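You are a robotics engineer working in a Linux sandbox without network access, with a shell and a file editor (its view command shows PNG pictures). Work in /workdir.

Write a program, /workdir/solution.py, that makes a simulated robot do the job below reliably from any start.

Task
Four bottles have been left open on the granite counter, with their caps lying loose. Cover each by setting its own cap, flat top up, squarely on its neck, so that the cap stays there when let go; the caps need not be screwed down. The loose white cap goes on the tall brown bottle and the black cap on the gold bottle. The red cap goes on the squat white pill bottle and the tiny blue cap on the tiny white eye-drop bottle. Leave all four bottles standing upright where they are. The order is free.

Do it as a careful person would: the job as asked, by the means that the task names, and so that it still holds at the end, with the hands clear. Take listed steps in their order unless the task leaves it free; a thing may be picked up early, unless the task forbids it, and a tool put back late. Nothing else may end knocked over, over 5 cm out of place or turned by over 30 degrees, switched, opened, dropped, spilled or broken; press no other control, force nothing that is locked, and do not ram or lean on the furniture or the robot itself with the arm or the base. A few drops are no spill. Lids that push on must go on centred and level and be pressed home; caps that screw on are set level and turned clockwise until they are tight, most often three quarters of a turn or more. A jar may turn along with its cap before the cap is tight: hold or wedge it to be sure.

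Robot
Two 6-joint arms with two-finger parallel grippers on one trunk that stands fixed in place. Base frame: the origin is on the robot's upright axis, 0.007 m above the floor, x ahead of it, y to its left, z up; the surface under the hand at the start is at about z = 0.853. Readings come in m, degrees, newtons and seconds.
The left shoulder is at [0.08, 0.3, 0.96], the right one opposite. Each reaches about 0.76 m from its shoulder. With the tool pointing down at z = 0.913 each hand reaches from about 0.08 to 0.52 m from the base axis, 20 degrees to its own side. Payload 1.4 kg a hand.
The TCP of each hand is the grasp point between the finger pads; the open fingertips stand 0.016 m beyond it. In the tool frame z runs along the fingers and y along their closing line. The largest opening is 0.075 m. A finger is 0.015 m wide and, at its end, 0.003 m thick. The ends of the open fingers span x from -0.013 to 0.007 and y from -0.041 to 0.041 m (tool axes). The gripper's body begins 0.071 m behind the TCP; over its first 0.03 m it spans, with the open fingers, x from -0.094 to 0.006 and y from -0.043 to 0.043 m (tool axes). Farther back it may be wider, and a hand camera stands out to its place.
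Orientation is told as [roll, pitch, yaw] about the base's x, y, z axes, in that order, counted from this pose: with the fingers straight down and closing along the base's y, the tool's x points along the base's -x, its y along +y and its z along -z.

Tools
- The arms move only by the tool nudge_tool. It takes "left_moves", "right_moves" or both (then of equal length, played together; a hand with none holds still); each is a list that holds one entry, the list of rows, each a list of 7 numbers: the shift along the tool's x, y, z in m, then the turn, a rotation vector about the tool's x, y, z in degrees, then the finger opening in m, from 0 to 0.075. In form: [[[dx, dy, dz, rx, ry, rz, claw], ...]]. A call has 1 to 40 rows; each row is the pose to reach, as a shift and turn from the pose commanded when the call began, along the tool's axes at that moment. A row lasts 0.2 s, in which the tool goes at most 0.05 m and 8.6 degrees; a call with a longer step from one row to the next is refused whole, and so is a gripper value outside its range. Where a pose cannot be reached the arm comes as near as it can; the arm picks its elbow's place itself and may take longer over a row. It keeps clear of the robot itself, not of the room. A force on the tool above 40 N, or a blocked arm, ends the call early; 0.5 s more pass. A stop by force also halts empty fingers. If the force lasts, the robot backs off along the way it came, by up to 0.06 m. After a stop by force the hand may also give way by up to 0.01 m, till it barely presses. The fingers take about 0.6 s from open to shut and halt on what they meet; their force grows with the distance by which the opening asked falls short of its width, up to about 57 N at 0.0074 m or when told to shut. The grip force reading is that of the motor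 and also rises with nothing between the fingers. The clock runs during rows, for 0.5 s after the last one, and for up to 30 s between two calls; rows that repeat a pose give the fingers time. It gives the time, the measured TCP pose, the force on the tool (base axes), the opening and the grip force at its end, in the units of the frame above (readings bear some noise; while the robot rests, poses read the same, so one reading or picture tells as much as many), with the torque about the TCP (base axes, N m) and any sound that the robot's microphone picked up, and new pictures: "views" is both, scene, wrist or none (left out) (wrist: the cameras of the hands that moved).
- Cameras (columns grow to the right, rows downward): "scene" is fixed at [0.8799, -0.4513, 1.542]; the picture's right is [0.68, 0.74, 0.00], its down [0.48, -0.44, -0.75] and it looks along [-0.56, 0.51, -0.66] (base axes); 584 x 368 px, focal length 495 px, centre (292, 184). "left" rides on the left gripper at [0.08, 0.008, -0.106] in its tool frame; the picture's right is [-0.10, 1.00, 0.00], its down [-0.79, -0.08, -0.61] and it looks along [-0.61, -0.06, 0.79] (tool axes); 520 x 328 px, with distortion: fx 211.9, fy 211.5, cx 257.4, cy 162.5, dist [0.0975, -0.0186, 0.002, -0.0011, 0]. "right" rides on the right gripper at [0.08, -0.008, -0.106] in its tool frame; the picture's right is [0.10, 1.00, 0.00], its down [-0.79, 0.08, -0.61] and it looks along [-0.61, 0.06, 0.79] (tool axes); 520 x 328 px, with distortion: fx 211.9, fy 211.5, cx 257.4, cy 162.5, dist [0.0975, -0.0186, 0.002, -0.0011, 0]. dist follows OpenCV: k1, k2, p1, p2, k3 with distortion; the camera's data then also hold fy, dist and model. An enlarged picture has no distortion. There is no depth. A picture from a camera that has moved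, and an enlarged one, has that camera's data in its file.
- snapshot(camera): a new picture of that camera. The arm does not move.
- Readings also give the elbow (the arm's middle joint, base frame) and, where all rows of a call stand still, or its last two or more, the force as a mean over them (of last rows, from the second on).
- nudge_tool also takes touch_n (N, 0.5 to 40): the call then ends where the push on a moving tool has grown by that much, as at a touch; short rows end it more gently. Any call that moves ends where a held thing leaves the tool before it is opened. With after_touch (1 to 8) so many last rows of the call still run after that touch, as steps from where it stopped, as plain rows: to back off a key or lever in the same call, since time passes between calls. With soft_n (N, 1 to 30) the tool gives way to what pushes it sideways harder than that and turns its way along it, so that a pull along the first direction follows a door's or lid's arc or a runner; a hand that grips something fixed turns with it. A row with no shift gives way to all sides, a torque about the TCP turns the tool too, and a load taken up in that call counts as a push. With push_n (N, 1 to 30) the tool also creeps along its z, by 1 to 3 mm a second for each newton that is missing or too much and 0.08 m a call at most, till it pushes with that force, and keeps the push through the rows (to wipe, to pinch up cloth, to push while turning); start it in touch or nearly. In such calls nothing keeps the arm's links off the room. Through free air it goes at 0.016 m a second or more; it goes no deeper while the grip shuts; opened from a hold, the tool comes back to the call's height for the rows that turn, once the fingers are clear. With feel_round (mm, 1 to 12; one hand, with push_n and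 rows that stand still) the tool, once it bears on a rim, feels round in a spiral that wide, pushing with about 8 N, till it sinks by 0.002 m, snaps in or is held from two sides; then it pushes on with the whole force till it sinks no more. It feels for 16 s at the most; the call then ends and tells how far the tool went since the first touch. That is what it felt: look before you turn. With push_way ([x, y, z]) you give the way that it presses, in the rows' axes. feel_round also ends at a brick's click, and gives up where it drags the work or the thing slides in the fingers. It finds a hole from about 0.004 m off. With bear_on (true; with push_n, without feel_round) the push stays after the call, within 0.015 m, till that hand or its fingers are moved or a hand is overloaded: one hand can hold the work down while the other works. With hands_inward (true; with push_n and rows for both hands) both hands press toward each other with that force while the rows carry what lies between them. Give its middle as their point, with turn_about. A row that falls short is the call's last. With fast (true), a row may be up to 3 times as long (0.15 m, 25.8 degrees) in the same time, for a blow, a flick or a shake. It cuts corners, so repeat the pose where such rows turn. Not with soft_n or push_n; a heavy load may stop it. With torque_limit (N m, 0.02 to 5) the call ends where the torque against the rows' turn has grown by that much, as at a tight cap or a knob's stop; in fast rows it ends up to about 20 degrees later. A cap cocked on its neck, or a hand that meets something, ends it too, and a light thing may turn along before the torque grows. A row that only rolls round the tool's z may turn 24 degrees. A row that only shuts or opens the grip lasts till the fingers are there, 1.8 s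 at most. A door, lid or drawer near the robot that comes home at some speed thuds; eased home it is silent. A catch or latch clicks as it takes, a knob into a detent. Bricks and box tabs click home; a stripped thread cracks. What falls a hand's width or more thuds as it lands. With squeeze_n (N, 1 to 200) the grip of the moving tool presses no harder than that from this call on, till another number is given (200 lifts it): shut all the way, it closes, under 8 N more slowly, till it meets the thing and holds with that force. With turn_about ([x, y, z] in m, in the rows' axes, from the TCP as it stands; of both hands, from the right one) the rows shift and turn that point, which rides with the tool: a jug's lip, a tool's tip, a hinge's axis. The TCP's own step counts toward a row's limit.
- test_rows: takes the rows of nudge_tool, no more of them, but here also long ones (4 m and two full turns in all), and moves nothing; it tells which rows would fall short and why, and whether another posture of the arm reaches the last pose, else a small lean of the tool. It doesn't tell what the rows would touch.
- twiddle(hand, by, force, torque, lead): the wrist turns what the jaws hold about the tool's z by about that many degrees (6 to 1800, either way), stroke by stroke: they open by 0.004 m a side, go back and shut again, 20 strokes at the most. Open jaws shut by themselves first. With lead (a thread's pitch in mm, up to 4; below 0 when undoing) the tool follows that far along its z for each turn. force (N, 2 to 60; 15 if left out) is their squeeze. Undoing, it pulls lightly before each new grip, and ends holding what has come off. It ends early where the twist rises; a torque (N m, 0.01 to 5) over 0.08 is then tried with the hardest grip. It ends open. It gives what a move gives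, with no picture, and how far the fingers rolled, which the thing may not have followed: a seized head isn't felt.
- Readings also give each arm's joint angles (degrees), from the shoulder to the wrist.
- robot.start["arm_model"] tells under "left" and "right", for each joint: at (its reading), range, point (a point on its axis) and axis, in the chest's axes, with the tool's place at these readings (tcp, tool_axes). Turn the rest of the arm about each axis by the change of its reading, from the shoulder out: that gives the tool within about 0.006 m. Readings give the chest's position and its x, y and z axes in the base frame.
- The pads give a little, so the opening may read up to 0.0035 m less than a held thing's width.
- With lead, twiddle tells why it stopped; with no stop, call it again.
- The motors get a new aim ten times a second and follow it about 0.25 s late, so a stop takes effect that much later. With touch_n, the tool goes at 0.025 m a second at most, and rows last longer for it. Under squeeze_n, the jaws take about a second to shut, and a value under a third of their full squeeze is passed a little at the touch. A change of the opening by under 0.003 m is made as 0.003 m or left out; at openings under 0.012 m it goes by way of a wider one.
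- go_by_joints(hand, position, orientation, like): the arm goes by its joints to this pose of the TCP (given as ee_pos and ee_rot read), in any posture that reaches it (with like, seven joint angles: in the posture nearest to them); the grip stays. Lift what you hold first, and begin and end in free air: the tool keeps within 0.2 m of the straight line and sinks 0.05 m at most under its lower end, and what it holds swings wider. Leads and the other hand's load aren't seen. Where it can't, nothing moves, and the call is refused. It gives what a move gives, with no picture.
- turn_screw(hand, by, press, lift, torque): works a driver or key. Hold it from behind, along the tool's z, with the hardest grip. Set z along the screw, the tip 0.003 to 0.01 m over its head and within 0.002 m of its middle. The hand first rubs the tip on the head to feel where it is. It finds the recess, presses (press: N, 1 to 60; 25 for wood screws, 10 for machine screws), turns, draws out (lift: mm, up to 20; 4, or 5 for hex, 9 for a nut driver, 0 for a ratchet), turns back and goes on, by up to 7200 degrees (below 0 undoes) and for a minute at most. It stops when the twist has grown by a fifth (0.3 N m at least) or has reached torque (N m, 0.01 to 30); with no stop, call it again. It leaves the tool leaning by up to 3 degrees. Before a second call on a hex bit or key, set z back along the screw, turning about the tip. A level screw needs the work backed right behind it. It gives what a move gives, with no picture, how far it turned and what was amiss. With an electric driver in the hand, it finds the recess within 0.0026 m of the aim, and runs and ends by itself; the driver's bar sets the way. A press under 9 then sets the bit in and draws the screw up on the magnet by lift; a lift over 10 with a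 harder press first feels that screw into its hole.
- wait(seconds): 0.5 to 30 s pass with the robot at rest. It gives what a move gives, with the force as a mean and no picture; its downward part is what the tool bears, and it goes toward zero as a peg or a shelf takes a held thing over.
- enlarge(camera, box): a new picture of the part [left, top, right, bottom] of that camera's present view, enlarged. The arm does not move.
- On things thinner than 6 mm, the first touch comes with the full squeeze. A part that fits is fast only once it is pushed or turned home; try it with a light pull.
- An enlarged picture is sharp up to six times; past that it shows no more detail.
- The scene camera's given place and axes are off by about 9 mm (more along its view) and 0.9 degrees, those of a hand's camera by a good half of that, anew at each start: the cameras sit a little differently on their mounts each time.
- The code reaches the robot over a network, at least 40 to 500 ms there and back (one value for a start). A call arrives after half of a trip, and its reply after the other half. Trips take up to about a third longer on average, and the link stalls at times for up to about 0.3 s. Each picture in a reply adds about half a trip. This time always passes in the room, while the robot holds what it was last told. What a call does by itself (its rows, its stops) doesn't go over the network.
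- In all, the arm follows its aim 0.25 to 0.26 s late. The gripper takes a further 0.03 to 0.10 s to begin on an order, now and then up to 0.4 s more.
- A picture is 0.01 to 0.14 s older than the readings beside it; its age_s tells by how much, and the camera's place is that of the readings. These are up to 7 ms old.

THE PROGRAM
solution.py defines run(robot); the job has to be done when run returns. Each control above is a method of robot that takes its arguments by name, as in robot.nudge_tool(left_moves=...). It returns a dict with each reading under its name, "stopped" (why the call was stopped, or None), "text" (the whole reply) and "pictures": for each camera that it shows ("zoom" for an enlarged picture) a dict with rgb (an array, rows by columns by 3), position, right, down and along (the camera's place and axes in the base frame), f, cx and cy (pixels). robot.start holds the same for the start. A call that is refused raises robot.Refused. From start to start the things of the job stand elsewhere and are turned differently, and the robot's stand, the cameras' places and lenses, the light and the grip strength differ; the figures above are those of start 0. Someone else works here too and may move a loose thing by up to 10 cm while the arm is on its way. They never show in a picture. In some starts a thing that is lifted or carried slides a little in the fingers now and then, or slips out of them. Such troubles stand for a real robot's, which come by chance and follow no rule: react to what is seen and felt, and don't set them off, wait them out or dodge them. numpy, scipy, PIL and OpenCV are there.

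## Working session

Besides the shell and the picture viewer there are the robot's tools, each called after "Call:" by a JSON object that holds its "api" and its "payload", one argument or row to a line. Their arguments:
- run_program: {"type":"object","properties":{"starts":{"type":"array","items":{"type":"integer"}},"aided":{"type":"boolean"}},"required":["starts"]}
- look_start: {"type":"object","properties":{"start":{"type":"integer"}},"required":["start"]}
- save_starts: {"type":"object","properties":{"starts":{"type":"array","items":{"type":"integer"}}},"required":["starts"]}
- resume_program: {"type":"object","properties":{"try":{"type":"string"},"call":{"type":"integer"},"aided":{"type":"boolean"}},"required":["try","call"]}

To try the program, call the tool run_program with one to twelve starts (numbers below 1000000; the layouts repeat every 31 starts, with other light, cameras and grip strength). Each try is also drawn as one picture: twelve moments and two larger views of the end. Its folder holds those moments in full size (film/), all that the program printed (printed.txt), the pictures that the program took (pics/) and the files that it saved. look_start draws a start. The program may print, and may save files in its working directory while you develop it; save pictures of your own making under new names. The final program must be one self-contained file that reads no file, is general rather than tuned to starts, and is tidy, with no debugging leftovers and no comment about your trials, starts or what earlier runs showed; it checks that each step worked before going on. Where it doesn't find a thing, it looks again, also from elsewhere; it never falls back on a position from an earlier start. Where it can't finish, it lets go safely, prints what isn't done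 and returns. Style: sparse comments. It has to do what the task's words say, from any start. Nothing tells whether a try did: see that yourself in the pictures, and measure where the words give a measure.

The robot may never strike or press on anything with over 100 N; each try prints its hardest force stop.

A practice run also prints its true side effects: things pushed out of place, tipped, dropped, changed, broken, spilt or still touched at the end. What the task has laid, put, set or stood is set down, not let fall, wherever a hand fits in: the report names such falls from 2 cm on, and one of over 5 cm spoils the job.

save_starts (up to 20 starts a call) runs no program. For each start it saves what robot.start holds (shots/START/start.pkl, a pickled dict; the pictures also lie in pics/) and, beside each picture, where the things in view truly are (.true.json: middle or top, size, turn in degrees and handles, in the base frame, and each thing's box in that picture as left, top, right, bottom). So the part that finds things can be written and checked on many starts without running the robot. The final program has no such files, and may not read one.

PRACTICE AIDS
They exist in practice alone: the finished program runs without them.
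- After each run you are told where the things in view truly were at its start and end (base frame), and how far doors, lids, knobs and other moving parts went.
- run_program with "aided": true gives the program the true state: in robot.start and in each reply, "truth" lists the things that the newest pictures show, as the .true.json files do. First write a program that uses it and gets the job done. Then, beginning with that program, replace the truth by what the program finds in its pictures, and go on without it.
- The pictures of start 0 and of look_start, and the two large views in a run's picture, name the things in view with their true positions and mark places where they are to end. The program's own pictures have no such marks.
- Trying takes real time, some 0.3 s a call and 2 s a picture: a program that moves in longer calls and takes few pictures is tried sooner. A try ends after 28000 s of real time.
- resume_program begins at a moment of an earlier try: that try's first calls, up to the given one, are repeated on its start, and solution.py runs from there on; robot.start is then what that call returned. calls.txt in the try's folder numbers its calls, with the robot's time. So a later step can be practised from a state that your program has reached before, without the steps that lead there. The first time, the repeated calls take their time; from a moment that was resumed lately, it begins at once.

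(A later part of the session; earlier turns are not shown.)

Call:
{"api": "run_program", "payload": {
  "starts": [3127,3128,3129,3130,3131,3132,3133,3134,3135,3136,3137,3138]
}}

```text
start 3127: the program ran to its end; ended at 362 s after 375 calls; force stops 0; side effects: none; picture: runs/028_start3127/film.png
truly, at the start (base frame, m): eye drops cap middle [0.535, 0.196, 0.878], turned -7.0 degrees; eye drops middle [0.651, 0.296, 0.899], turned -82.0 degrees; pain relief cap middle [0.516, 0.038, 0.878], turned -7.0 degrees; pain relief middle [0.685, 0.128, 0.906], turned 3.0 degrees; fish oil cap middle [0.488, -0.12, 0.878], turned -7.0 degrees; fish oil middle [0.613, -0.208, 0.921], turned -3.0 degrees; peroxide cap middle [0.487, -0.301, 0.878], turned -7.0 degrees; peroxide middle [0.615, -0.348, 0.944], turned -116.0 degrees; night guard middle [0.782, 0.279, 0.875], turned 13.0 degrees; first oak chest top drawer middle [0.754, 0.377, 0.761], slid to 0.0 (shut 0.0, open 0.42); toothbrush middle [0.76, 0.14, 0.88], turned 81.0 degrees; third oak chest top drawer middle [0.661, -0.428, 0.761], slid to 0.0 (shut 0.0, open 0.42); makeup brush middle [0.713, -0.348, 0.881], turned 78.0 degrees
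truly, at the end (base frame, m): eye drops cap middle [0.652, 0.297, 0.926], turned 5.0 degrees; eye drops middle [0.652, 0.297, 0.899], turned -82.0 degrees; pain relief cap middle [0.682, 0.129, 0.941], turned 7.0 degrees; pain relief middle [0.682, 0.129, 0.906], turned 3.0 degrees; fish oil cap middle [0.611, -0.208, 0.971], turned -20.0 degrees; fish oil middle [0.611, -0.208, 0.921], turned -3.0 degrees; peroxide cap middle [0.614, -0.349, 1.016], turned -12.0 degrees; peroxide middle [0.614, -0.349, 0.944], turned -116.0 degrees
truly, parts that move: first oak chest top drawer slides from 0 (shut) to 420 (open) mm: 0 at the start, 0 to 0 on the way, 0 at the end; third oak chest top drawer slides from 0 (shut) to 420 (open) mm: 0 at the start, 0 to 0 on the way, 0 at the end; second oak cupboard drawer slides from 0 (shut) to 420 (open) mm: 0 at the start, 0 to 0 on the way, 0 at the end; watch band link turns from -30 (shut) to 30 (open) degrees: -0 at the start, -0 to -0 on the way, -0 at the end; blue tuesday lid turns from 0 (shut) to 115 (open) degrees: -0 at the start, -0 to -0 on the way, -0 at the end; watch band link turns from -30 (shut) to 30 (open) degrees: -0 at the start, -0 to -0 on the way, -0 at the end; watch band link turns from -30 (shut) to 30 (open) degrees: 0 at the start, 0 to 0 on the way, 0 at the end; watch band link turns from -30 (shut) to 30 (open) degrees: 0 at the start, 0 to 0 on the way, 0 at the end

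start 3128: the program ran to its end; ended at 583 s after 431 calls; force stops 0; side effects: none; picture: runs/028_start3128/film.png
truly, at the start (base frame, m): eye drops cap middle [0.464, 0.248, 0.865], turned 5.0 degrees; eye drops middle [0.659, 0.155, 0.886], turned -168.0 degrees; pain relief cap middle [0.478, 0.088, 0.865], turned 5.0 degrees; pain relief middle [0.546, 0.057, 0.893], turned -95.0 degrees; fish oil cap middle [0.481, -0.072, 0.865], turned 5.0 degrees; fish oil middle [0.604, -0.022, 0.908], turned -25.0 degrees; peroxide cap middle [0.516, -0.25, 0.865], turned 5.0 degrees; peroxide middle [0.587, -0.117, 0.931], turned 156.0 degrees; toothbrush middle [0.696, 0.237, 0.867], turned 93.0 degrees; first oak chest top drawer middle [0.644, 0.468, 0.748], slid to 0.0 (shut 0.0, open 0.42); third oak chest top drawer middle [0.712, -0.339, 0.748], slid to 0.0 (shut 0.0, open 0.42); makeup brush middle [0.747, -0.25, 0.868], turned 90.0 degrees; gold ring middle [0.717, 0.108, 0.86], turned 5.0 degrees; electric toothbrush middle [0.692, 0.528, 0.96], turned -85.0 degrees; calcium tablet middle [0.75, -0.429, 0.864], turned 85.0 degrees; calcium tablet middle [0.752, -0.453, 0.864], turned 5.0 degrees
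truly, at the end (base frame, m): eye drops cap middle [0.659, 0.155, 0.913], turned -7.0 degrees; eye drops middle [0.659, 0.155, 0.886], turned -168.0 degrees; pain relief cap middle [0.546, 0.056, 0.928], turned 3.0 degrees; pain relief middle [0.546, 0.056, 0.893], turned -95.0 degrees; fish oil cap middle [0.6, -0.019, 0.958], turned 1.0 degrees; fish oil middle [0.6, -0.019, 0.908], turned -25.0 degrees; peroxide cap middle [0.585, -0.118, 1.003], turned 13.0 degrees; peroxide middle [0.585, -0.118, 0.931], turned 156.0 degrees
truly, parts that move: first oak chest top drawer slides from 0 (shut) to 420 (open) mm: 0 at the start, 0 to 0 on the way, 0 at the end; third oak chest top drawer slides from 0 (shut) to 420 (open) mm: 0 at the start, 0 to 0 on the way, 0 at the end; third oak chest third drawer slides from 0 (shut) to 420 (open) mm: 0 at the start, 0 to 0 on the way, 0 at the end; second oak cupboard drawer slides from 0 (shut) to 420 (open) mm: 0 at the start, 0 to 0 on the way, 0 at the end; watch band link turns from -30 (shut) to 30 (open) degrees: 0 at the start, 0 to 0 on the way, 0 at the end; watch band link turns from -30 (shut) to 30 (open) degrees: -0 at the start, -0 to -0 on the way, -0 at the end; watch band link turns from -30 (shut) to 30 (open) degrees: 0 at the start, 0 to 0 on the way, 0 at the end; watch band link turns from -30 (shut) to 30 (open) degrees: 0 at the start, 0 to 0 on the way, 0 at the end

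start 3129: the program ran to its end; ended at 451 s after 459 calls; force stops 0; side effects: none; picture: runs/028_start3129/film.png
truly, at the start (base frame, m): eye drops cap middle [0.49, 0.291, 0.86], turned 1.0 degrees; eye drops middle [0.527, 0.352, 0.881], turned 128.0 degrees; pain relief cap middle [0.494, 0.131, 0.86], turned 1.0 degrees; pain relief middle [0.558, 0.105, 0.888], turned 23.0 degrees; fish oil cap middle [0.487, -0.029, 0.86], turned 1.0 degrees; fish oil middle [0.671, -0.08, 0.903], turned -5.0 degrees; peroxide cap middle [0.511, -0.209, 0.86], turned 1.0 degrees; peroxide middle [0.576, -0.085, 0.926], turned -155.0 degrees; third oak chest top drawer middle [0.701, -0.31, 0.743], slid to 0.0 (shut 0.0, open 0.42); hand soap middle [0.469, 0.876, 0.903], turned -89.0 degrees; hand soap pump middle [0.461, 0.876, 0.98], slid to -0.0 (shut 0.0, open 0.012); first oak chest top drawer middle [0.683, 0.5, 0.743], slid to 0.0 (shut 0.0, open 0.42); third oak chest third drawer middle [0.697, -0.31, 0.59], slid to 0.0 (shut 0.0, open 0.42); electric toothbrush middle [0.734, 0.556, 0.955], turned -89.0 degrees; comb middle [0.739, -0.564, 0.854], turned 93.0 degrees; night guard middle [0.724, 0.407, 0.857], turned 21.0 degrees
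truly, at the end (base frame, m): eye drops cap middle [0.523, 0.353, 0.908], turned -24.0 degrees; eye drops middle [0.523, 0.353, 0.881], turned 128.0 degrees; pain relief cap middle [0.556, 0.106, 0.923], turned 3.0 degrees; pain relief middle [0.556, 0.106, 0.888], turned 23.0 degrees; fish oil cap middle [0.67, -0.082, 0.953], turned 39.0 degrees; fish oil middle [0.67, -0.082, 0.903], turned -5.0 degrees; peroxide cap middle [0.576, -0.086, 0.998], turned 12.0 degrees; peroxide middle [0.576, -0.086, 0.926], turned -155.0 degrees
truly, parts that move: third oak chest top drawer slides from 0 (shut) to 420 (open) mm: 0 at the start, 0 to 0 on the way, 0 at the end; hand soap pump slides from 0 (shut) to 12 (open) mm: -0 at the start, -0 to -0 on the way, -0 at the end; first oak chest top drawer slides from 0 (shut) to 420 (open) mm: 0 at the start, 0 to 0 on the way, 0 at the end; third oak chest third drawer slides from 0 (shut) to 420 (open) mm: 0 at the start, 0 to 0 on the way, 0 at the end; second oak cupboard drawer slides from 0 (shut) to 420 (open) mm: 0 at the start, 0 to 0 on the way, 0 at the end; watch band link turns from -30 (shut) to 30 (open) degrees: -0 at the start, -0 to -0 on the way, -0 at the end; watch band link turns from -30 (shut) to 30 (open) degrees: 0 at the start, 0 to 0 on the way, 0 at the end; watch band link turns from -30 (shut) to 30 (open) degrees: 0 at the start, 0 to 0 on the way, 0 at the end

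start 3130: the program ran to its end; ended at 466 s after 431 calls; force stops 0; side effects: none; picture: runs/028_start3130/film.png
truly, at the start (base frame, m): eye drops cap middle [0.473, 0.263, 0.871], turned -2.0 degrees; eye drops middle [0.618, 0.174, 0.892], turned 169.0 degrees; pain relief cap middle [0.468, 0.103, 0.871], turned -2.0 degrees; pain relief middle [0.601, 0.246, 0.899], turned -8.0 degrees; fish oil cap middle [0.453, -0.057, 0.871], turned -2.0 degrees; fish oil middle [0.454, 0.017, 0.914], turned 65.0 degrees; peroxide cap middle [0.468, -0.237, 0.871], turned -2.0 degrees; peroxide middle [0.577, -0.166, 0.937], turned 69.0 degrees; third oak chest top drawer middle [0.651, -0.349, 0.754], slid to 0.0 (shut 0.0, open 0.42); calcium tablet middle [0.679, -0.442, 0.87], turned 78.0 degrees; calcium tablet middle [0.678, -0.466, 0.87], turned -2.0 degrees; pill dish middle [0.691, -0.455, 0.868], turned -2.0 degrees; first oak chest top drawer middle [0.677, 0.461, 0.754], slid to 0.0 (shut 0.0, open 0.42); calcium tablet middle [0.702, -0.467, 0.87], turned 38.0 degrees; third oak chest third drawer middle [0.648, -0.349, 0.601], slid to 0.0 (shut 0.0, open 0.42); second oak cupboard drawer middle [0.663, 0.056, 0.739], slid to 0.0 (shut 0.0, open 0.42)
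truly, at the end (base frame, m): eye drops cap middle [0.614, 0.176, 0.919], turned 13.0 degrees; eye drops middle [0.614, 0.176, 0.892], turned 170.0 degrees; pain relief cap middle [0.598, 0.247, 0.934], turned 55.0 degrees; pain relief middle [0.598, 0.247, 0.899], turned -7.0 degrees; fish oil cap middle [0.453, 0.015, 0.964], turned -42.0 degrees; fish oil middle [0.453, 0.015, 0.914], turned 65.0 degrees; peroxide cap middle [0.575, -0.169, 1.009], turned 4.0 degrees; peroxide middle [0.575, -0.169, 0.937], turned 69.0 degrees
truly, parts that move: third oak chest top drawer slides from 0 (shut) to 420 (open) mm: 0 at the start, 0 to 0 on the way, 0 at the end; first oak chest top drawer slides from 0 (shut) to 420 (open) mm: 0 at the start, 0 to 0 on the way, 0 at the end; third oak chest third drawer slides from 0 (shut) to 420 (open) mm: 0 at the start, 0 to 0 on the way, 0 at the end; second oak cupboard drawer slides from 0 (shut) to 420 (open) mm: 0 at the start, 0 to 0 on the way, 0 at the end; blue sunday lid turns from 0 (shut) to 115 (open) degrees: -0 at the start, -0 to -0 on the way, -0 at the end; blue monday lid turns from 0 (shut) to 115 (open) degrees: -0 at the start, -0 to -0 on the way, -0 at the end; blue wednesday lid turns from 0 (shut) to 115 (open) degrees: -0 at the start, -0 to -0 on the way, -0 at the end; blue tuesday lid turns from 0 (shut) to 115 (open) degrees: -0 at the start, -0 to -0 on the way, -0 at the end

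start 3131: the program ran to its end; ended at 479 s after 492 calls; force stops 0; side effects: none; picture: runs/028_start3131/film.png
truly, at the start (base frame, m): eye drops cap middle [0.472, 0.205, 0.859], turned -5.0 degrees; eye drops middle [0.549, 0.191, 0.88], turned -177.0 degrees; pain relief cap middle [0.457, 0.046, 0.859], turned -5.0 degrees; pain relief middle [0.564, -0.089, 0.887], turned -41.0 degrees; fish oil cap middle [0.432, -0.113, 0.859], turned -5.0 degrees; fish oil middle [0.591, -0.211, 0.902], turned -37.0 degrees; peroxide cap middle [0.435, -0.294, 0.859], turned -5.0 degrees; peroxide middle [0.465, -0.194, 0.925], turned -108.0 degrees; makeup brush middle [0.662, -0.335, 0.862], turned 80.0 degrees; third oak chest top drawer middle [0.611, -0.416, 0.742], slid to 0.0 (shut 0.0, open 0.42); calcium tablet middle [0.633, -0.511, 0.858], turned 75.0 degrees; toothbrush middle [0.698, 0.153, 0.861], turned 83.0 degrees; calcium tablet middle [0.631, -0.535, 0.858], turned -5.0 degrees; pill dish middle [0.644, -0.524, 0.856], turned -5.0 degrees; first oak chest top drawer middle [0.687, 0.39, 0.742], slid to 0.0 (shut 0.0, open 0.42); calcium tablet middle [0.657, -0.514, 0.858], turned 115.0 degrees
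truly, at the end (base frame, m): eye drops cap middle [0.548, 0.191, 0.907], turned -5.0 degrees; eye drops middle [0.548, 0.191, 0.88], turned -177.0 degrees; pain relief cap middle [0.564, -0.091, 0.922], turned -40.0 degrees; pain relief middle [0.564, -0.091, 0.887], turned -41.0 degrees; fish oil cap middle [0.587, -0.211, 0.952], turned 65.0 degrees; fish oil middle [0.587, -0.211, 0.902], turned -37.0 degrees; peroxide cap middle [0.464, -0.195, 0.997], turned -35.0 degrees; peroxide middle [0.464, -0.195, 0.925], turned -108.0 degrees; makeup brush middle [0.662, -0.335, 0.862], turned 80.0 degrees
truly, parts that move: third oak chest top drawer slides from 0 (shut) to 420 (open) mm: 0 at the start, 0 to 0 on the way, 0 at the end; first oak chest top drawer slides from 0 (shut) to 420 (open) mm: 0 at the start, 0 to 0 on the way, 0 at the end; blue monday lid turns from 0 (shut) to 115 (open) degrees: -0 at the start, -0 to -0 on the way, -0 at the end; blue tuesday lid turns from 0 (shut) to 115 (open) degrees: -0 at the start, -0 to -0 on the way, -0 at the end; second oak cupboard drawer slides from 0 (shut) to 420 (open) mm: 0 at the start, 0 to 0 on the way, 0 at the end; watch band link turns from -30 (shut) to 30 (open) degrees: -0 at the start, -0 to -0 on the way, -0 at the end; first oak chest third drawer slides from 0 (shut) to 420 (open) mm: 0 at the start, 0 to 0 on the way, 0 at the end; toothbrush button slides from 0 (shut) to 3 (open) mm: -0 at the start, -0 to -0 on the way, -0 at the end

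start 3132: the program ran to its end; ended at 368 s after 390 calls; force stops 0; side effects: none; picture: runs/028_start3132/film.png
truly, at the start (base frame, m): eye drops cap middle [0.532, 0.188, 0.877], turned -5.0 degrees; eye drops middle [0.586, 0.064, 0.898], turned -122.0 degrees; pain relief cap middle [0.519, 0.028, 0.877], turned -5.0 degrees; pain relief middle [0.682, 0.156, 0.906], turned 118.0 degrees; fish oil cap middle [0.496, -0.13, 0.877], turned -5.0 degrees; fish oil middle [0.585, -0.164, 0.921], turned -179.0 degrees; peroxide cap middle [0.501, -0.311, 0.877], turned -5.0 degrees; peroxide middle [0.665, -0.27, 0.943], turned -78.0 degrees; third oak chest top drawer middle [0.679, -0.432, 0.761], slid to 0.0 (shut 0.0, open 0.42); makeup brush middle [0.729, -0.35, 0.88], turned 80.0 degrees; calcium tablet middle [0.702, -0.527, 0.876], turned 75.0 degrees; first oak chest top drawer middle [0.746, 0.375, 0.761], slid to 0.0 (shut 0.0, open 0.42); calcium tablet middle [0.7, -0.55, 0.876], turned -5.0 degrees; pill dish middle [0.713, -0.54, 0.874], turned -5.0 degrees; toothbrush middle [0.759, 0.139, 0.879], turned 83.0 degrees; calcium tablet middle [0.726, -0.529, 0.876], turned 115.0 degrees
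truly, at the end (base frame, m): eye drops cap middle [0.583, 0.068, 0.926], turned -18.0 degrees; eye drops middle [0.583, 0.068, 0.898], turned -123.0 degrees; pain relief cap middle [0.679, 0.157, 0.941], turned -3.0 degrees; pain relief middle [0.679, 0.157, 0.906], turned 118.0 degrees; fish oil cap middle [0.583, -0.164, 0.971], turned 1.0 degrees; fish oil middle [0.583, -0.164, 0.921], turned -180.0 degrees; peroxide cap middle [0.663, -0.269, 1.016], turned -1.0 degrees; peroxide middle [0.663, -0.269, 0.943], turned -78.0 degrees
truly, parts that move: third oak chest top drawer slides from 0 (shut) to 420 (open) mm: 0 at the start, 0 to 0 on the way, 0 at the end; first oak chest top drawer slides from 0 (shut) to 420 (open) mm: 0 at the start, 0 to 0 on the way, 0 at the end; second oak cupboard drawer slides from 0 (shut) to 420 (open) mm: 0 at the start, 0 to 0 on the way, 0 at the end; watch band link turns from -30 (shut) to 30 (open) degrees: -0 at the start, -0 to -0 on the way, -0 at the end; first oak chest third drawer slides from 0 (shut) to 420 (open) mm: 0 at the start, 0 to 0 on the way, 0 at the end; watch band link turns from -30 (shut) to 30 (open) degrees: -0 at the start, -0 to -0 on the way, -0 at the end; watch band link turns from -30 (shut) to 30 (open) degrees: 0 at the start, 0 to 0 on the way, 0 at the end; watch band link turns from -30 (shut) to 30 (open) degrees: -0 at the start, -0 to -0 on the way, -0 at the end

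start 3133: the program ran to its end; ended at 570 s after 476 calls; force stops 0; side effects: none; picture: runs/028_start3133/film.png
truly, at the start (base frame, m): eye drops cap middle [0.457, 0.288, 0.873], turned 0.0 degrees; eye drops middle [0.581, 0.162, 0.894], turned -72.0 degrees; pain relief cap middle [0.456, 0.128, 0.873], turned 0.0 degrees; pain relief middle [0.517, 0.154, 0.902], turned -61.0 degrees; fish oil cap middle [0.446, -0.032, 0.873], turned 0.0 degrees; fish oil middle [0.526, -0.005, 0.917], turned -126.0 degrees; peroxide cap middle [0.465, -0.212, 0.873], turned 0.0 degrees; peroxide middle [0.637, -0.079, 0.939], turned 123.0 degrees; third oak chest top drawer middle [0.652, -0.318, 0.757], slid to 0.0 (shut 0.0, open 0.42); makeup brush middle [0.695, -0.233, 0.876], turned 85.0 degrees; pill dish middle [0.694, -0.423, 0.87], turned 0.0 degrees; blue wednesday lid middle [0.772, -0.293, 0.891], turned to -0.0 degrees (shut 0.0, open 115.0); blue thursday lid middle [0.772, -0.323, 0.891], turned to -0.0 degrees (shut 0.0, open 115.0); blue tuesday lid middle [0.772, -0.264, 0.891], turned to -0.0 degrees (shut 0.0, open 115.0); blue friday lid middle [0.771, -0.353, 0.891], turned to -0.0 degrees (shut 0.0, open 115.0); third oak chest third drawer middle [0.648, -0.318, 0.603], slid to 0.0 (shut 0.0, open 0.42)
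truly, at the end (base frame, m): eye drops cap middle [0.58, 0.161, 0.922], turned 2.0 degrees; eye drops middle [0.58, 0.161, 0.894], turned -72.0 degrees; pain relief cap middle [0.513, 0.155, 0.937], turned -38.0 degrees; pain relief middle [0.513, 0.155, 0.902], turned -61.0 degrees; fish oil cap middle [0.526, -0.005, 0.967], turned 7.0 degrees; fish oil middle [0.526, -0.005, 0.917], turned -126.0 degrees; peroxide cap middle [0.636, -0.078, 1.012], turned 8.0 degrees; peroxide middle [0.636, -0.078, 0.939], turned 123.0 degrees
truly, parts that move: third oak chest top drawer slides from 0 (shut) to 420 (open) mm: 0 at the start, 0 to 0 on the way, 0 at the end; blue wednesday lid turns from 0 (shut) to 115 (open) degrees: -0 at the start, -0 to -0 on the way, -0 at the end; blue thursday lid turns from 0 (shut) to 115 (open) degrees: -0 at the start, -0 to -0 on the way, -0 at the end; blue tuesday lid turns from 0 (shut) to 115 (open) degrees: -0 at the start, -0 to -0 on the way, -0 at the end; blue friday lid turns from 0 (shut) to 115 (open) degrees: -0 at the start, -0 to -0 on the way, -0 at the end; third oak chest third drawer slides from 0 (shut) to 420 (open) mm: 0 at the start, 0 to 0 on the way, 0 at the end; first oak chest top drawer slides from 0 (shut) to 420 (open) mm: 0 at the start, 0 to 0 on the way, 0 at the end; second oak cupboard drawer slides from 0 (shut) to 420 (open) mm: 0 at the start, 0 to 0 on the way, 0 at the end

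start 3134: the program ran to its end; ended at 577 s after 468 calls; force stops 0; side effects: none; picture: runs/028_start3134/film.png
truly, at the start (base frame, m): eye drops cap middle [0.488, 0.259, 0.874], turned -2.0 degrees; eye drops middle [0.664, 0.201, 0.895], turned -112.0 degrees; pain relief cap middle [0.482, 0.099, 0.874], turned -2.0 degrees; pain relief middle [0.652, 0.11, 0.903], turned 1.0 degrees; fish oil cap middle [0.466, -0.061, 0.874], turned -2.0 degrees; fish oil middle [0.47, 0.005, 0.918], turned 160.0 degrees; peroxide cap middle [0.479, -0.241, 0.874], turned -2.0 degrees; peroxide middle [0.544, -0.115, 0.94], turned -116.0 degrees; third oak chest top drawer middle [0.663, -0.354, 0.757], slid to 0.0 (shut 0.0, open 0.42); makeup brush middle [0.708, -0.27, 0.877], turned 83.0 degrees; calcium tablet middle [0.69, -0.447, 0.873], turned 78.0 degrees; toothbrush middle [0.717, 0.22, 0.876], turned 86.0 degrees; calcium tablet middle [0.689, -0.471, 0.873], turned -2.0 degrees; pill dish middle [0.701, -0.46, 0.871], turned -2.0 degrees; calcium tablet middle [0.714, -0.448, 0.873], turned 118.0 degrees; first oak chest top drawer middle [0.693, 0.456, 0.757], slid to 0.0 (shut 0.0, open 0.42)
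truly, at the end (base frame, m): eye drops cap middle [0.661, 0.202, 0.923], turned -4.0 degrees; eye drops middle [0.661, 0.202, 0.895], turned -111.0 degrees; pain relief cap middle [0.647, 0.113, 0.938], turned 16.0 degrees; pain relief middle [0.647, 0.113, 0.903], turned 1.0 degrees; fish oil cap middle [0.467, 0.003, 0.968], turned -12.0 degrees; fish oil middle [0.467, 0.003, 0.918], turned 160.0 degrees; peroxide cap middle [0.544, -0.115, 1.013], turned 10.0 degrees; peroxide middle [0.544, -0.115, 0.94], turned -116.0 degrees
truly, parts that move: third oak chest top drawer slides from 0 (shut) to 420 (open) mm: 0 at the start, 0 to 0 on the way, 0 at the end; first oak chest top drawer slides from 0 (shut) to 420 (open) mm: 0 at the start, 0 to 0 on the way, 0 at the end; blue wednesday lid turns from 0 (shut) to 115 (open) degrees: -0 at the start, -0 to -0 on the way, -0 at the end; blue sunday lid turns from 0 (shut) to 115 (open) degrees: -0 at the start, -0 to -0 on the way, -0 at the end; blue tuesday lid turns from 0 (shut) to 115 (open) degrees: -0 at the start, -0 to -0 on the way, -0 at the end; watch band link turns from -30 (shut) to 30 (open) degrees: -0 at the start, -0 to -0 on the way, -0 at the end; watch band link turns from -30 (shut) to 30 (open) degrees: 0 at the start, 0 to 0 on the way, 0 at the end; watch band link turns from -30 (shut) to 30 (open) degrees: 0 at the start, 0 to 0 on the way, 0 at the end

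start 3135: the program ran to its end; ended at 557 s after 411 calls; force stops 0; side effects: none; picture: runs/028_start3135/film.png
truly, at the start (base frame, m): eye drops cap middle [0.46, 0.312, 0.874], turned 6.0 degrees; eye drops middle [0.523, 0.325, 0.895], turned -17.0 degrees; pain relief cap middle [0.476, 0.153, 0.874], turned 6.0 degrees; pain relief middle [0.541, 0.109, 0.903], turned 59.0 degrees; fish oil cap middle [0.482, -0.007, 0.874], turned 6.0 degrees; fish oil middle [0.607, 0.007, 0.918], turned 170.0 degrees; peroxide cap middle [0.52, -0.184, 0.874], turned 6.0 degrees; peroxide middle [0.642, -0.111, 0.94], turned 8.0 degrees; hand soap middle [0.393, 0.894, 0.918], turned -84.0 degrees; third oak chest top drawer middle [0.717, -0.27, 0.758], slid to 0.0 (shut 0.0, open 0.42); hand soap pump middle [0.385, 0.893, 0.995], slid to -0.0 (shut 0.0, open 0.012); first oak chest top drawer middle [0.635, 0.535, 0.758], slid to 0.0 (shut 0.0, open 0.42); makeup brush middle [0.751, -0.181, 0.877], turned 91.0 degrees; electric toothbrush middle [0.682, 0.596, 0.969], turned -84.0 degrees; night guard middle [0.683, 0.446, 0.871], turned 26.0 degrees; third oak chest third drawer middle [0.713, -0.271, 0.605], slid to 0.0 (shut 0.0, open 0.42)
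truly, at the end (base frame, m): eye drops cap middle [0.521, 0.325, 0.923], turned -4.0 degrees; eye drops middle [0.521, 0.325, 0.895], turned -17.0 degrees; pain relief cap middle [0.538, 0.111, 0.938], turned 13.0 degrees; pain relief middle [0.538, 0.111, 0.903], turned 58.0 degrees; fish oil cap middle [0.607, 0.007, 0.968], turned 2.0 degrees; fish oil middle [0.607, 0.007, 0.918], turned 170.0 degrees; peroxide cap middle [0.64, -0.111, 1.013], turned 8.0 degrees; peroxide middle [0.64, -0.111, 0.941], turned 8.0 degrees
truly, parts that move: third oak chest top drawer slides from 0 (shut) to 420 (open) mm: 0 at the start, 0 to 0 on the way, 0 at the end; hand soap pump slides from 0 (shut) to 12 (open) mm: -0 at the start, -0 to -0 on the way, -0 at the end; first oak chest top drawer slides from 0 (shut) to 420 (open) mm: 0 at the start, 0 to 0 on the way, 0 at the end; third oak chest third drawer slides from 0 (shut) to 420 (open) mm: 0 at the start, 0 to 0 on the way, 0 at the end; second oak cupboard drawer slides from 0 (shut) to 420 (open) mm: 0 at the start, 0 to 0 on the way, 0 at the end; toothbrush button slides from 0 (shut) to 3 (open) mm: -0 at the start, -0 to -0 on the way, -0 at the end; watch band link turns from -30 (shut) to 30 (open) degrees: -0 at the start, -0 to -0 on the way, -0 at the end; watch band link turns from -30 (shut) to 30 (open) degrees: 0 at the start, 0 to 0 on the way, 0 at the end

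start 3136: the program ran to its end; ended at 443 s after 446 calls; force stops 0; side effects: none; picture: runs/028_start3136/film.png
truly, at the start (base frame, m): eye drops cap middle [0.494, 0.287, 0.863], turned 2.0 degrees; eye drops middle [0.6, 0.312, 0.884], turned 3.0 degrees; pain relief cap middle [0.5, 0.127, 0.863], turned 2.0 degrees; pain relief middle [0.63, 0.149, 0.891], turned 86.0 degrees; fish oil cap middle [0.496, -0.033, 0.863], turned 2.0 degrees; fish oil middle [0.58, -0.028, 0.906], turned 66.0 degrees; peroxide cap middle [0.522, -0.212, 0.863], turned 2.0 degrees; peroxide middle [0.627, -0.178, 0.929], turned 158.0 degrees; third oak chest top drawer middle [0.713, -0.311, 0.746], slid to 0.0 (shut 0.0, open 0.42); hand soap middle [0.464, 0.872, 0.906], turned -88.0 degrees; hand soap pump middle [0.456, 0.872, 0.983], slid to -0.0 (shut 0.0, open 0.012); first oak chest top drawer middle [0.683, 0.499, 0.746], slid to 0.0 (shut 0.0, open 0.42); electric toothbrush middle [0.734, 0.556, 0.958], turned -88.0 degrees; third oak chest third drawer middle [0.71, -0.311, 0.593], slid to 0.0 (shut 0.0, open 0.42); night guard middle [0.725, 0.407, 0.86], turned 22.0 degrees; comb middle [0.756, -0.564, 0.857], turned 94.0 degrees
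truly, at the end (base frame, m): eye drops cap middle [0.598, 0.311, 0.911], turned 5.0 degrees; eye drops middle [0.598, 0.311, 0.884], turned 2.0 degrees; pain relief cap middle [0.625, 0.15, 0.926], turned 11.0 degrees; pain relief middle [0.625, 0.15, 0.891], turned 86.0 degrees; fish oil cap middle [0.579, -0.028, 0.956], turned 11.0 degrees; fish oil middle [0.579, -0.028, 0.906], turned 66.0 degrees; peroxide cap middle [0.626, -0.179, 1.001], turned 7.0 degrees; peroxide middle [0.626, -0.179, 0.929], turned 158.0 degrees
truly, parts that move: third oak chest top drawer slides from 0 (shut) to 420 (open) mm: 0 at the start, 0 to 0 on the way, 0 at the end; hand soap pump slides from 0 (shut) to 12 (open) mm: -0 at the start, -0 to -0 on the way, -0 at the end; first oak chest top drawer slides from 0 (shut) to 420 (open) mm: 0 at the start, 0 to 0 on the way, 0 at the end; third oak chest third drawer slides from 0 (shut) to 420 (open) mm: 0 at the start, 0 to 0 on the way, 0 at the end; second oak cupboard drawer slides from 0 (shut) to 420 (open) mm: 0 at the start, 0 to 0 on the way, 0 at the end; toothbrush button slides from 0 (shut) to 3 (open) mm: -0 at the start, -0 to -0 on the way, -0 at the end; sanitizer start button slides from 0 (shut) to 3 (open) mm: -0 at the start, -0 to -0 on the way, -0 at the end; watch band link turns from -30 (shut) to 30 (open) degrees: -0 at the start, -0 to -0 on the way, -0 at the end

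start 3137: the program ran to its end; ended at 637 s after 474 calls; force stops 0; side effects: none; picture: runs/028_start3137/film.png
truly, at the start (base frame, m): eye drops cap middle [0.493, 0.296, 0.877], turned 5.0 degrees; eye drops middle [0.544, 0.414, 0.898], turned -92.0 degrees; pain relief cap middle [0.508, 0.137, 0.877], turned 5.0 degrees; pain relief middle [0.478, 0.193, 0.905], turned -142.0 degrees; fish oil cap middle [0.513, -0.024, 0.877], turned 5.0 degrees; fish oil middle [0.512, 0.069, 0.92], turned 67.0 degrees; peroxide cap middle [0.55, -0.201, 0.877], turned 5.0 degrees; peroxide middle [0.619, -0.091, 0.943], turned -36.0 degrees; hand soap middle [0.431, 0.879, 0.92], turned -85.0 degrees; hand soap pump middle [0.423, 0.878, 0.997], slid to -0.0 (shut 0.0, open 0.012); third oak chest top drawer middle [0.746, -0.289, 0.76], slid to 0.0 (shut 0.0, open 0.42); first oak chest top drawer middle [0.671, 0.518, 0.76], slid to 0.0 (shut 0.0, open 0.42); electric toothbrush middle [0.718, 0.578, 0.972], turned -85.0 degrees; third oak chest third drawer middle [0.743, -0.289, 0.607], slid to 0.0 (shut 0.0, open 0.42)
truly, at the end (base frame, m): eye drops cap middle [0.542, 0.413, 0.925], turned 17.0 degrees; eye drops middle [0.542, 0.413, 0.898], turned -93.0 degrees; pain relief cap middle [0.475, 0.194, 0.94], turned 81.0 degrees; pain relief middle [0.475, 0.194, 0.905], turned -142.0 degrees; fish oil cap middle [0.511, 0.067, 0.97], turned -2.0 degrees; fish oil middle [0.511, 0.067, 0.92], turned 67.0 degrees; peroxide cap middle [0.618, -0.091, 1.015], turned 14.0 degrees; peroxide middle [0.618, -0.091, 0.943], turned -36.0 degrees
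truly, parts that move: hand soap pump slides from 0 (shut) to 12 (open) mm: -0 at the start, -0 to -0 on the way, -0 at the end; third oak chest top drawer slides from 0 (shut) to 420 (open) mm: 0 at the start, 0 to 0 on the way, 0 at the end; first oak chest top drawer slides from 0 (shut) to 420 (open) mm: 0 at the start, 0 to 0 on the way, 0 at the end; third oak chest third drawer slides from 0 (shut) to 420 (open) mm: 0 at the start, 0 to 0 on the way, 0 at the end; second oak cupboard drawer slides from 0 (shut) to 420 (open) mm: 0 at the start, 0 to 0 on the way, 0 at the end; toothbrush button slides from 0 (shut) to 3 (open) mm: -0 at the start, -0 to -0 on the way, -0 at the end; watch band link turns from -30 (shut) to 30 (open) degrees: 0 at the start, 0 to 0 on the way, 0 at the end; watch band link turns from -30 (shut) to 30 (open) degrees: 0 at the start, 0 to 0 on the way, 0 at the end

start 3138: the program ran to its end; ended at 592 s after 452 calls; force stops 0; side effects: none; picture: runs/028_start3138/film.png
truly, at the start (base frame, m): eye drops cap middle [0.444, 0.306, 0.864], turned 5.0 degrees; eye drops middle [0.457, 0.366, 0.885], turned 44.0 degrees; pain relief cap middle [0.458, 0.147, 0.864], turned 5.0 degrees; pain relief middle [0.524, 0.146, 0.892], turned -48.0 degrees; fish oil cap middle [0.463, -0.013, 0.864], turned 5.0 degrees; fish oil middle [0.597, -0.014, 0.907], turned -6.0 degrees; peroxide cap middle [0.5, -0.191, 0.864], turned 5.0 degrees; peroxide middle [0.588, -0.133, 0.93], turned 3.0 degrees; toothbrush middle [0.675, 0.298, 0.866], turned 93.0 degrees; third oak chest top drawer middle [0.696, -0.278, 0.747], slid to 0.0 (shut 0.0, open 0.42); gold ring middle [0.697, 0.169, 0.859], turned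 5.0 degrees; makeup brush middle [0.731, -0.189, 0.867], turned 90.0 degrees; first oak chest top drawer middle [0.621, 0.528, 0.747], slid to 0.0 (shut 0.0, open 0.42); second oak cupboard drawer middle [0.657, 0.125, 0.732], slid to 0.0 (shut 0.0, open 0.42); pill dish middle [0.748, -0.379, 0.861], turned 5.0 degrees; yellow sponge middle [0.761, 0.351, 0.871]
truly, at the end (base frame, m): eye drops cap middle [0.457, 0.366, 0.912], turned -39.0 degrees; eye drops middle [0.457, 0.366, 0.885], turned 44.0 degrees; pain relief cap middle [0.521, 0.148, 0.928], turned -8.0 degrees; pain relief middle [0.521, 0.148, 0.893], turned -48.0 degrees; fish oil cap middle [0.593, -0.019, 0.957], turned -10.0 degrees; fish oil middle [0.593, -0.019, 0.907], turned -6.0 degrees; peroxide cap middle [0.586, -0.134, 1.003], turned 9.0 degrees; peroxide middle [0.586, -0.134, 0.93], turned 3.0 degrees
truly, parts that move: third oak chest top drawer slides from 0 (shut) to 420 (open) mm: 0 at the start, 0 to 0 on the way, 0 at the end; first oak chest top drawer slides from 0 (shut) to 420 (open) mm: 0 at the start, 0 to 0 on the way, 0 at the end; second oak cupboard drawer slides from 0 (shut) to 420 (open) mm: 0 at the start, 0 to 0 on the way, 0 at the end; third oak chest third drawer slides from 0 (shut) to 420 (open) mm: 0 at the start, 0 to 0 on the way, 0 at the end; blue thursday lid turns from 0 (shut) to 115 (open) degrees: -0 at the start, -0 to -0 on the way, -0 at the end; blue wednesday lid turns from 0 (shut) to 115 (open) degrees: -0 at the start, -0 to -0 on the way, -0 at the end; blue friday lid turns from 0 (shut) to 115 (open) degrees: -0 at the start, -0 to -0 on the way, -0 at the end; watch band link turns from -30 (shut) to 30 (open) degrees: -0 at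 the start, -0 to -0 on the way, -0 at the end
```

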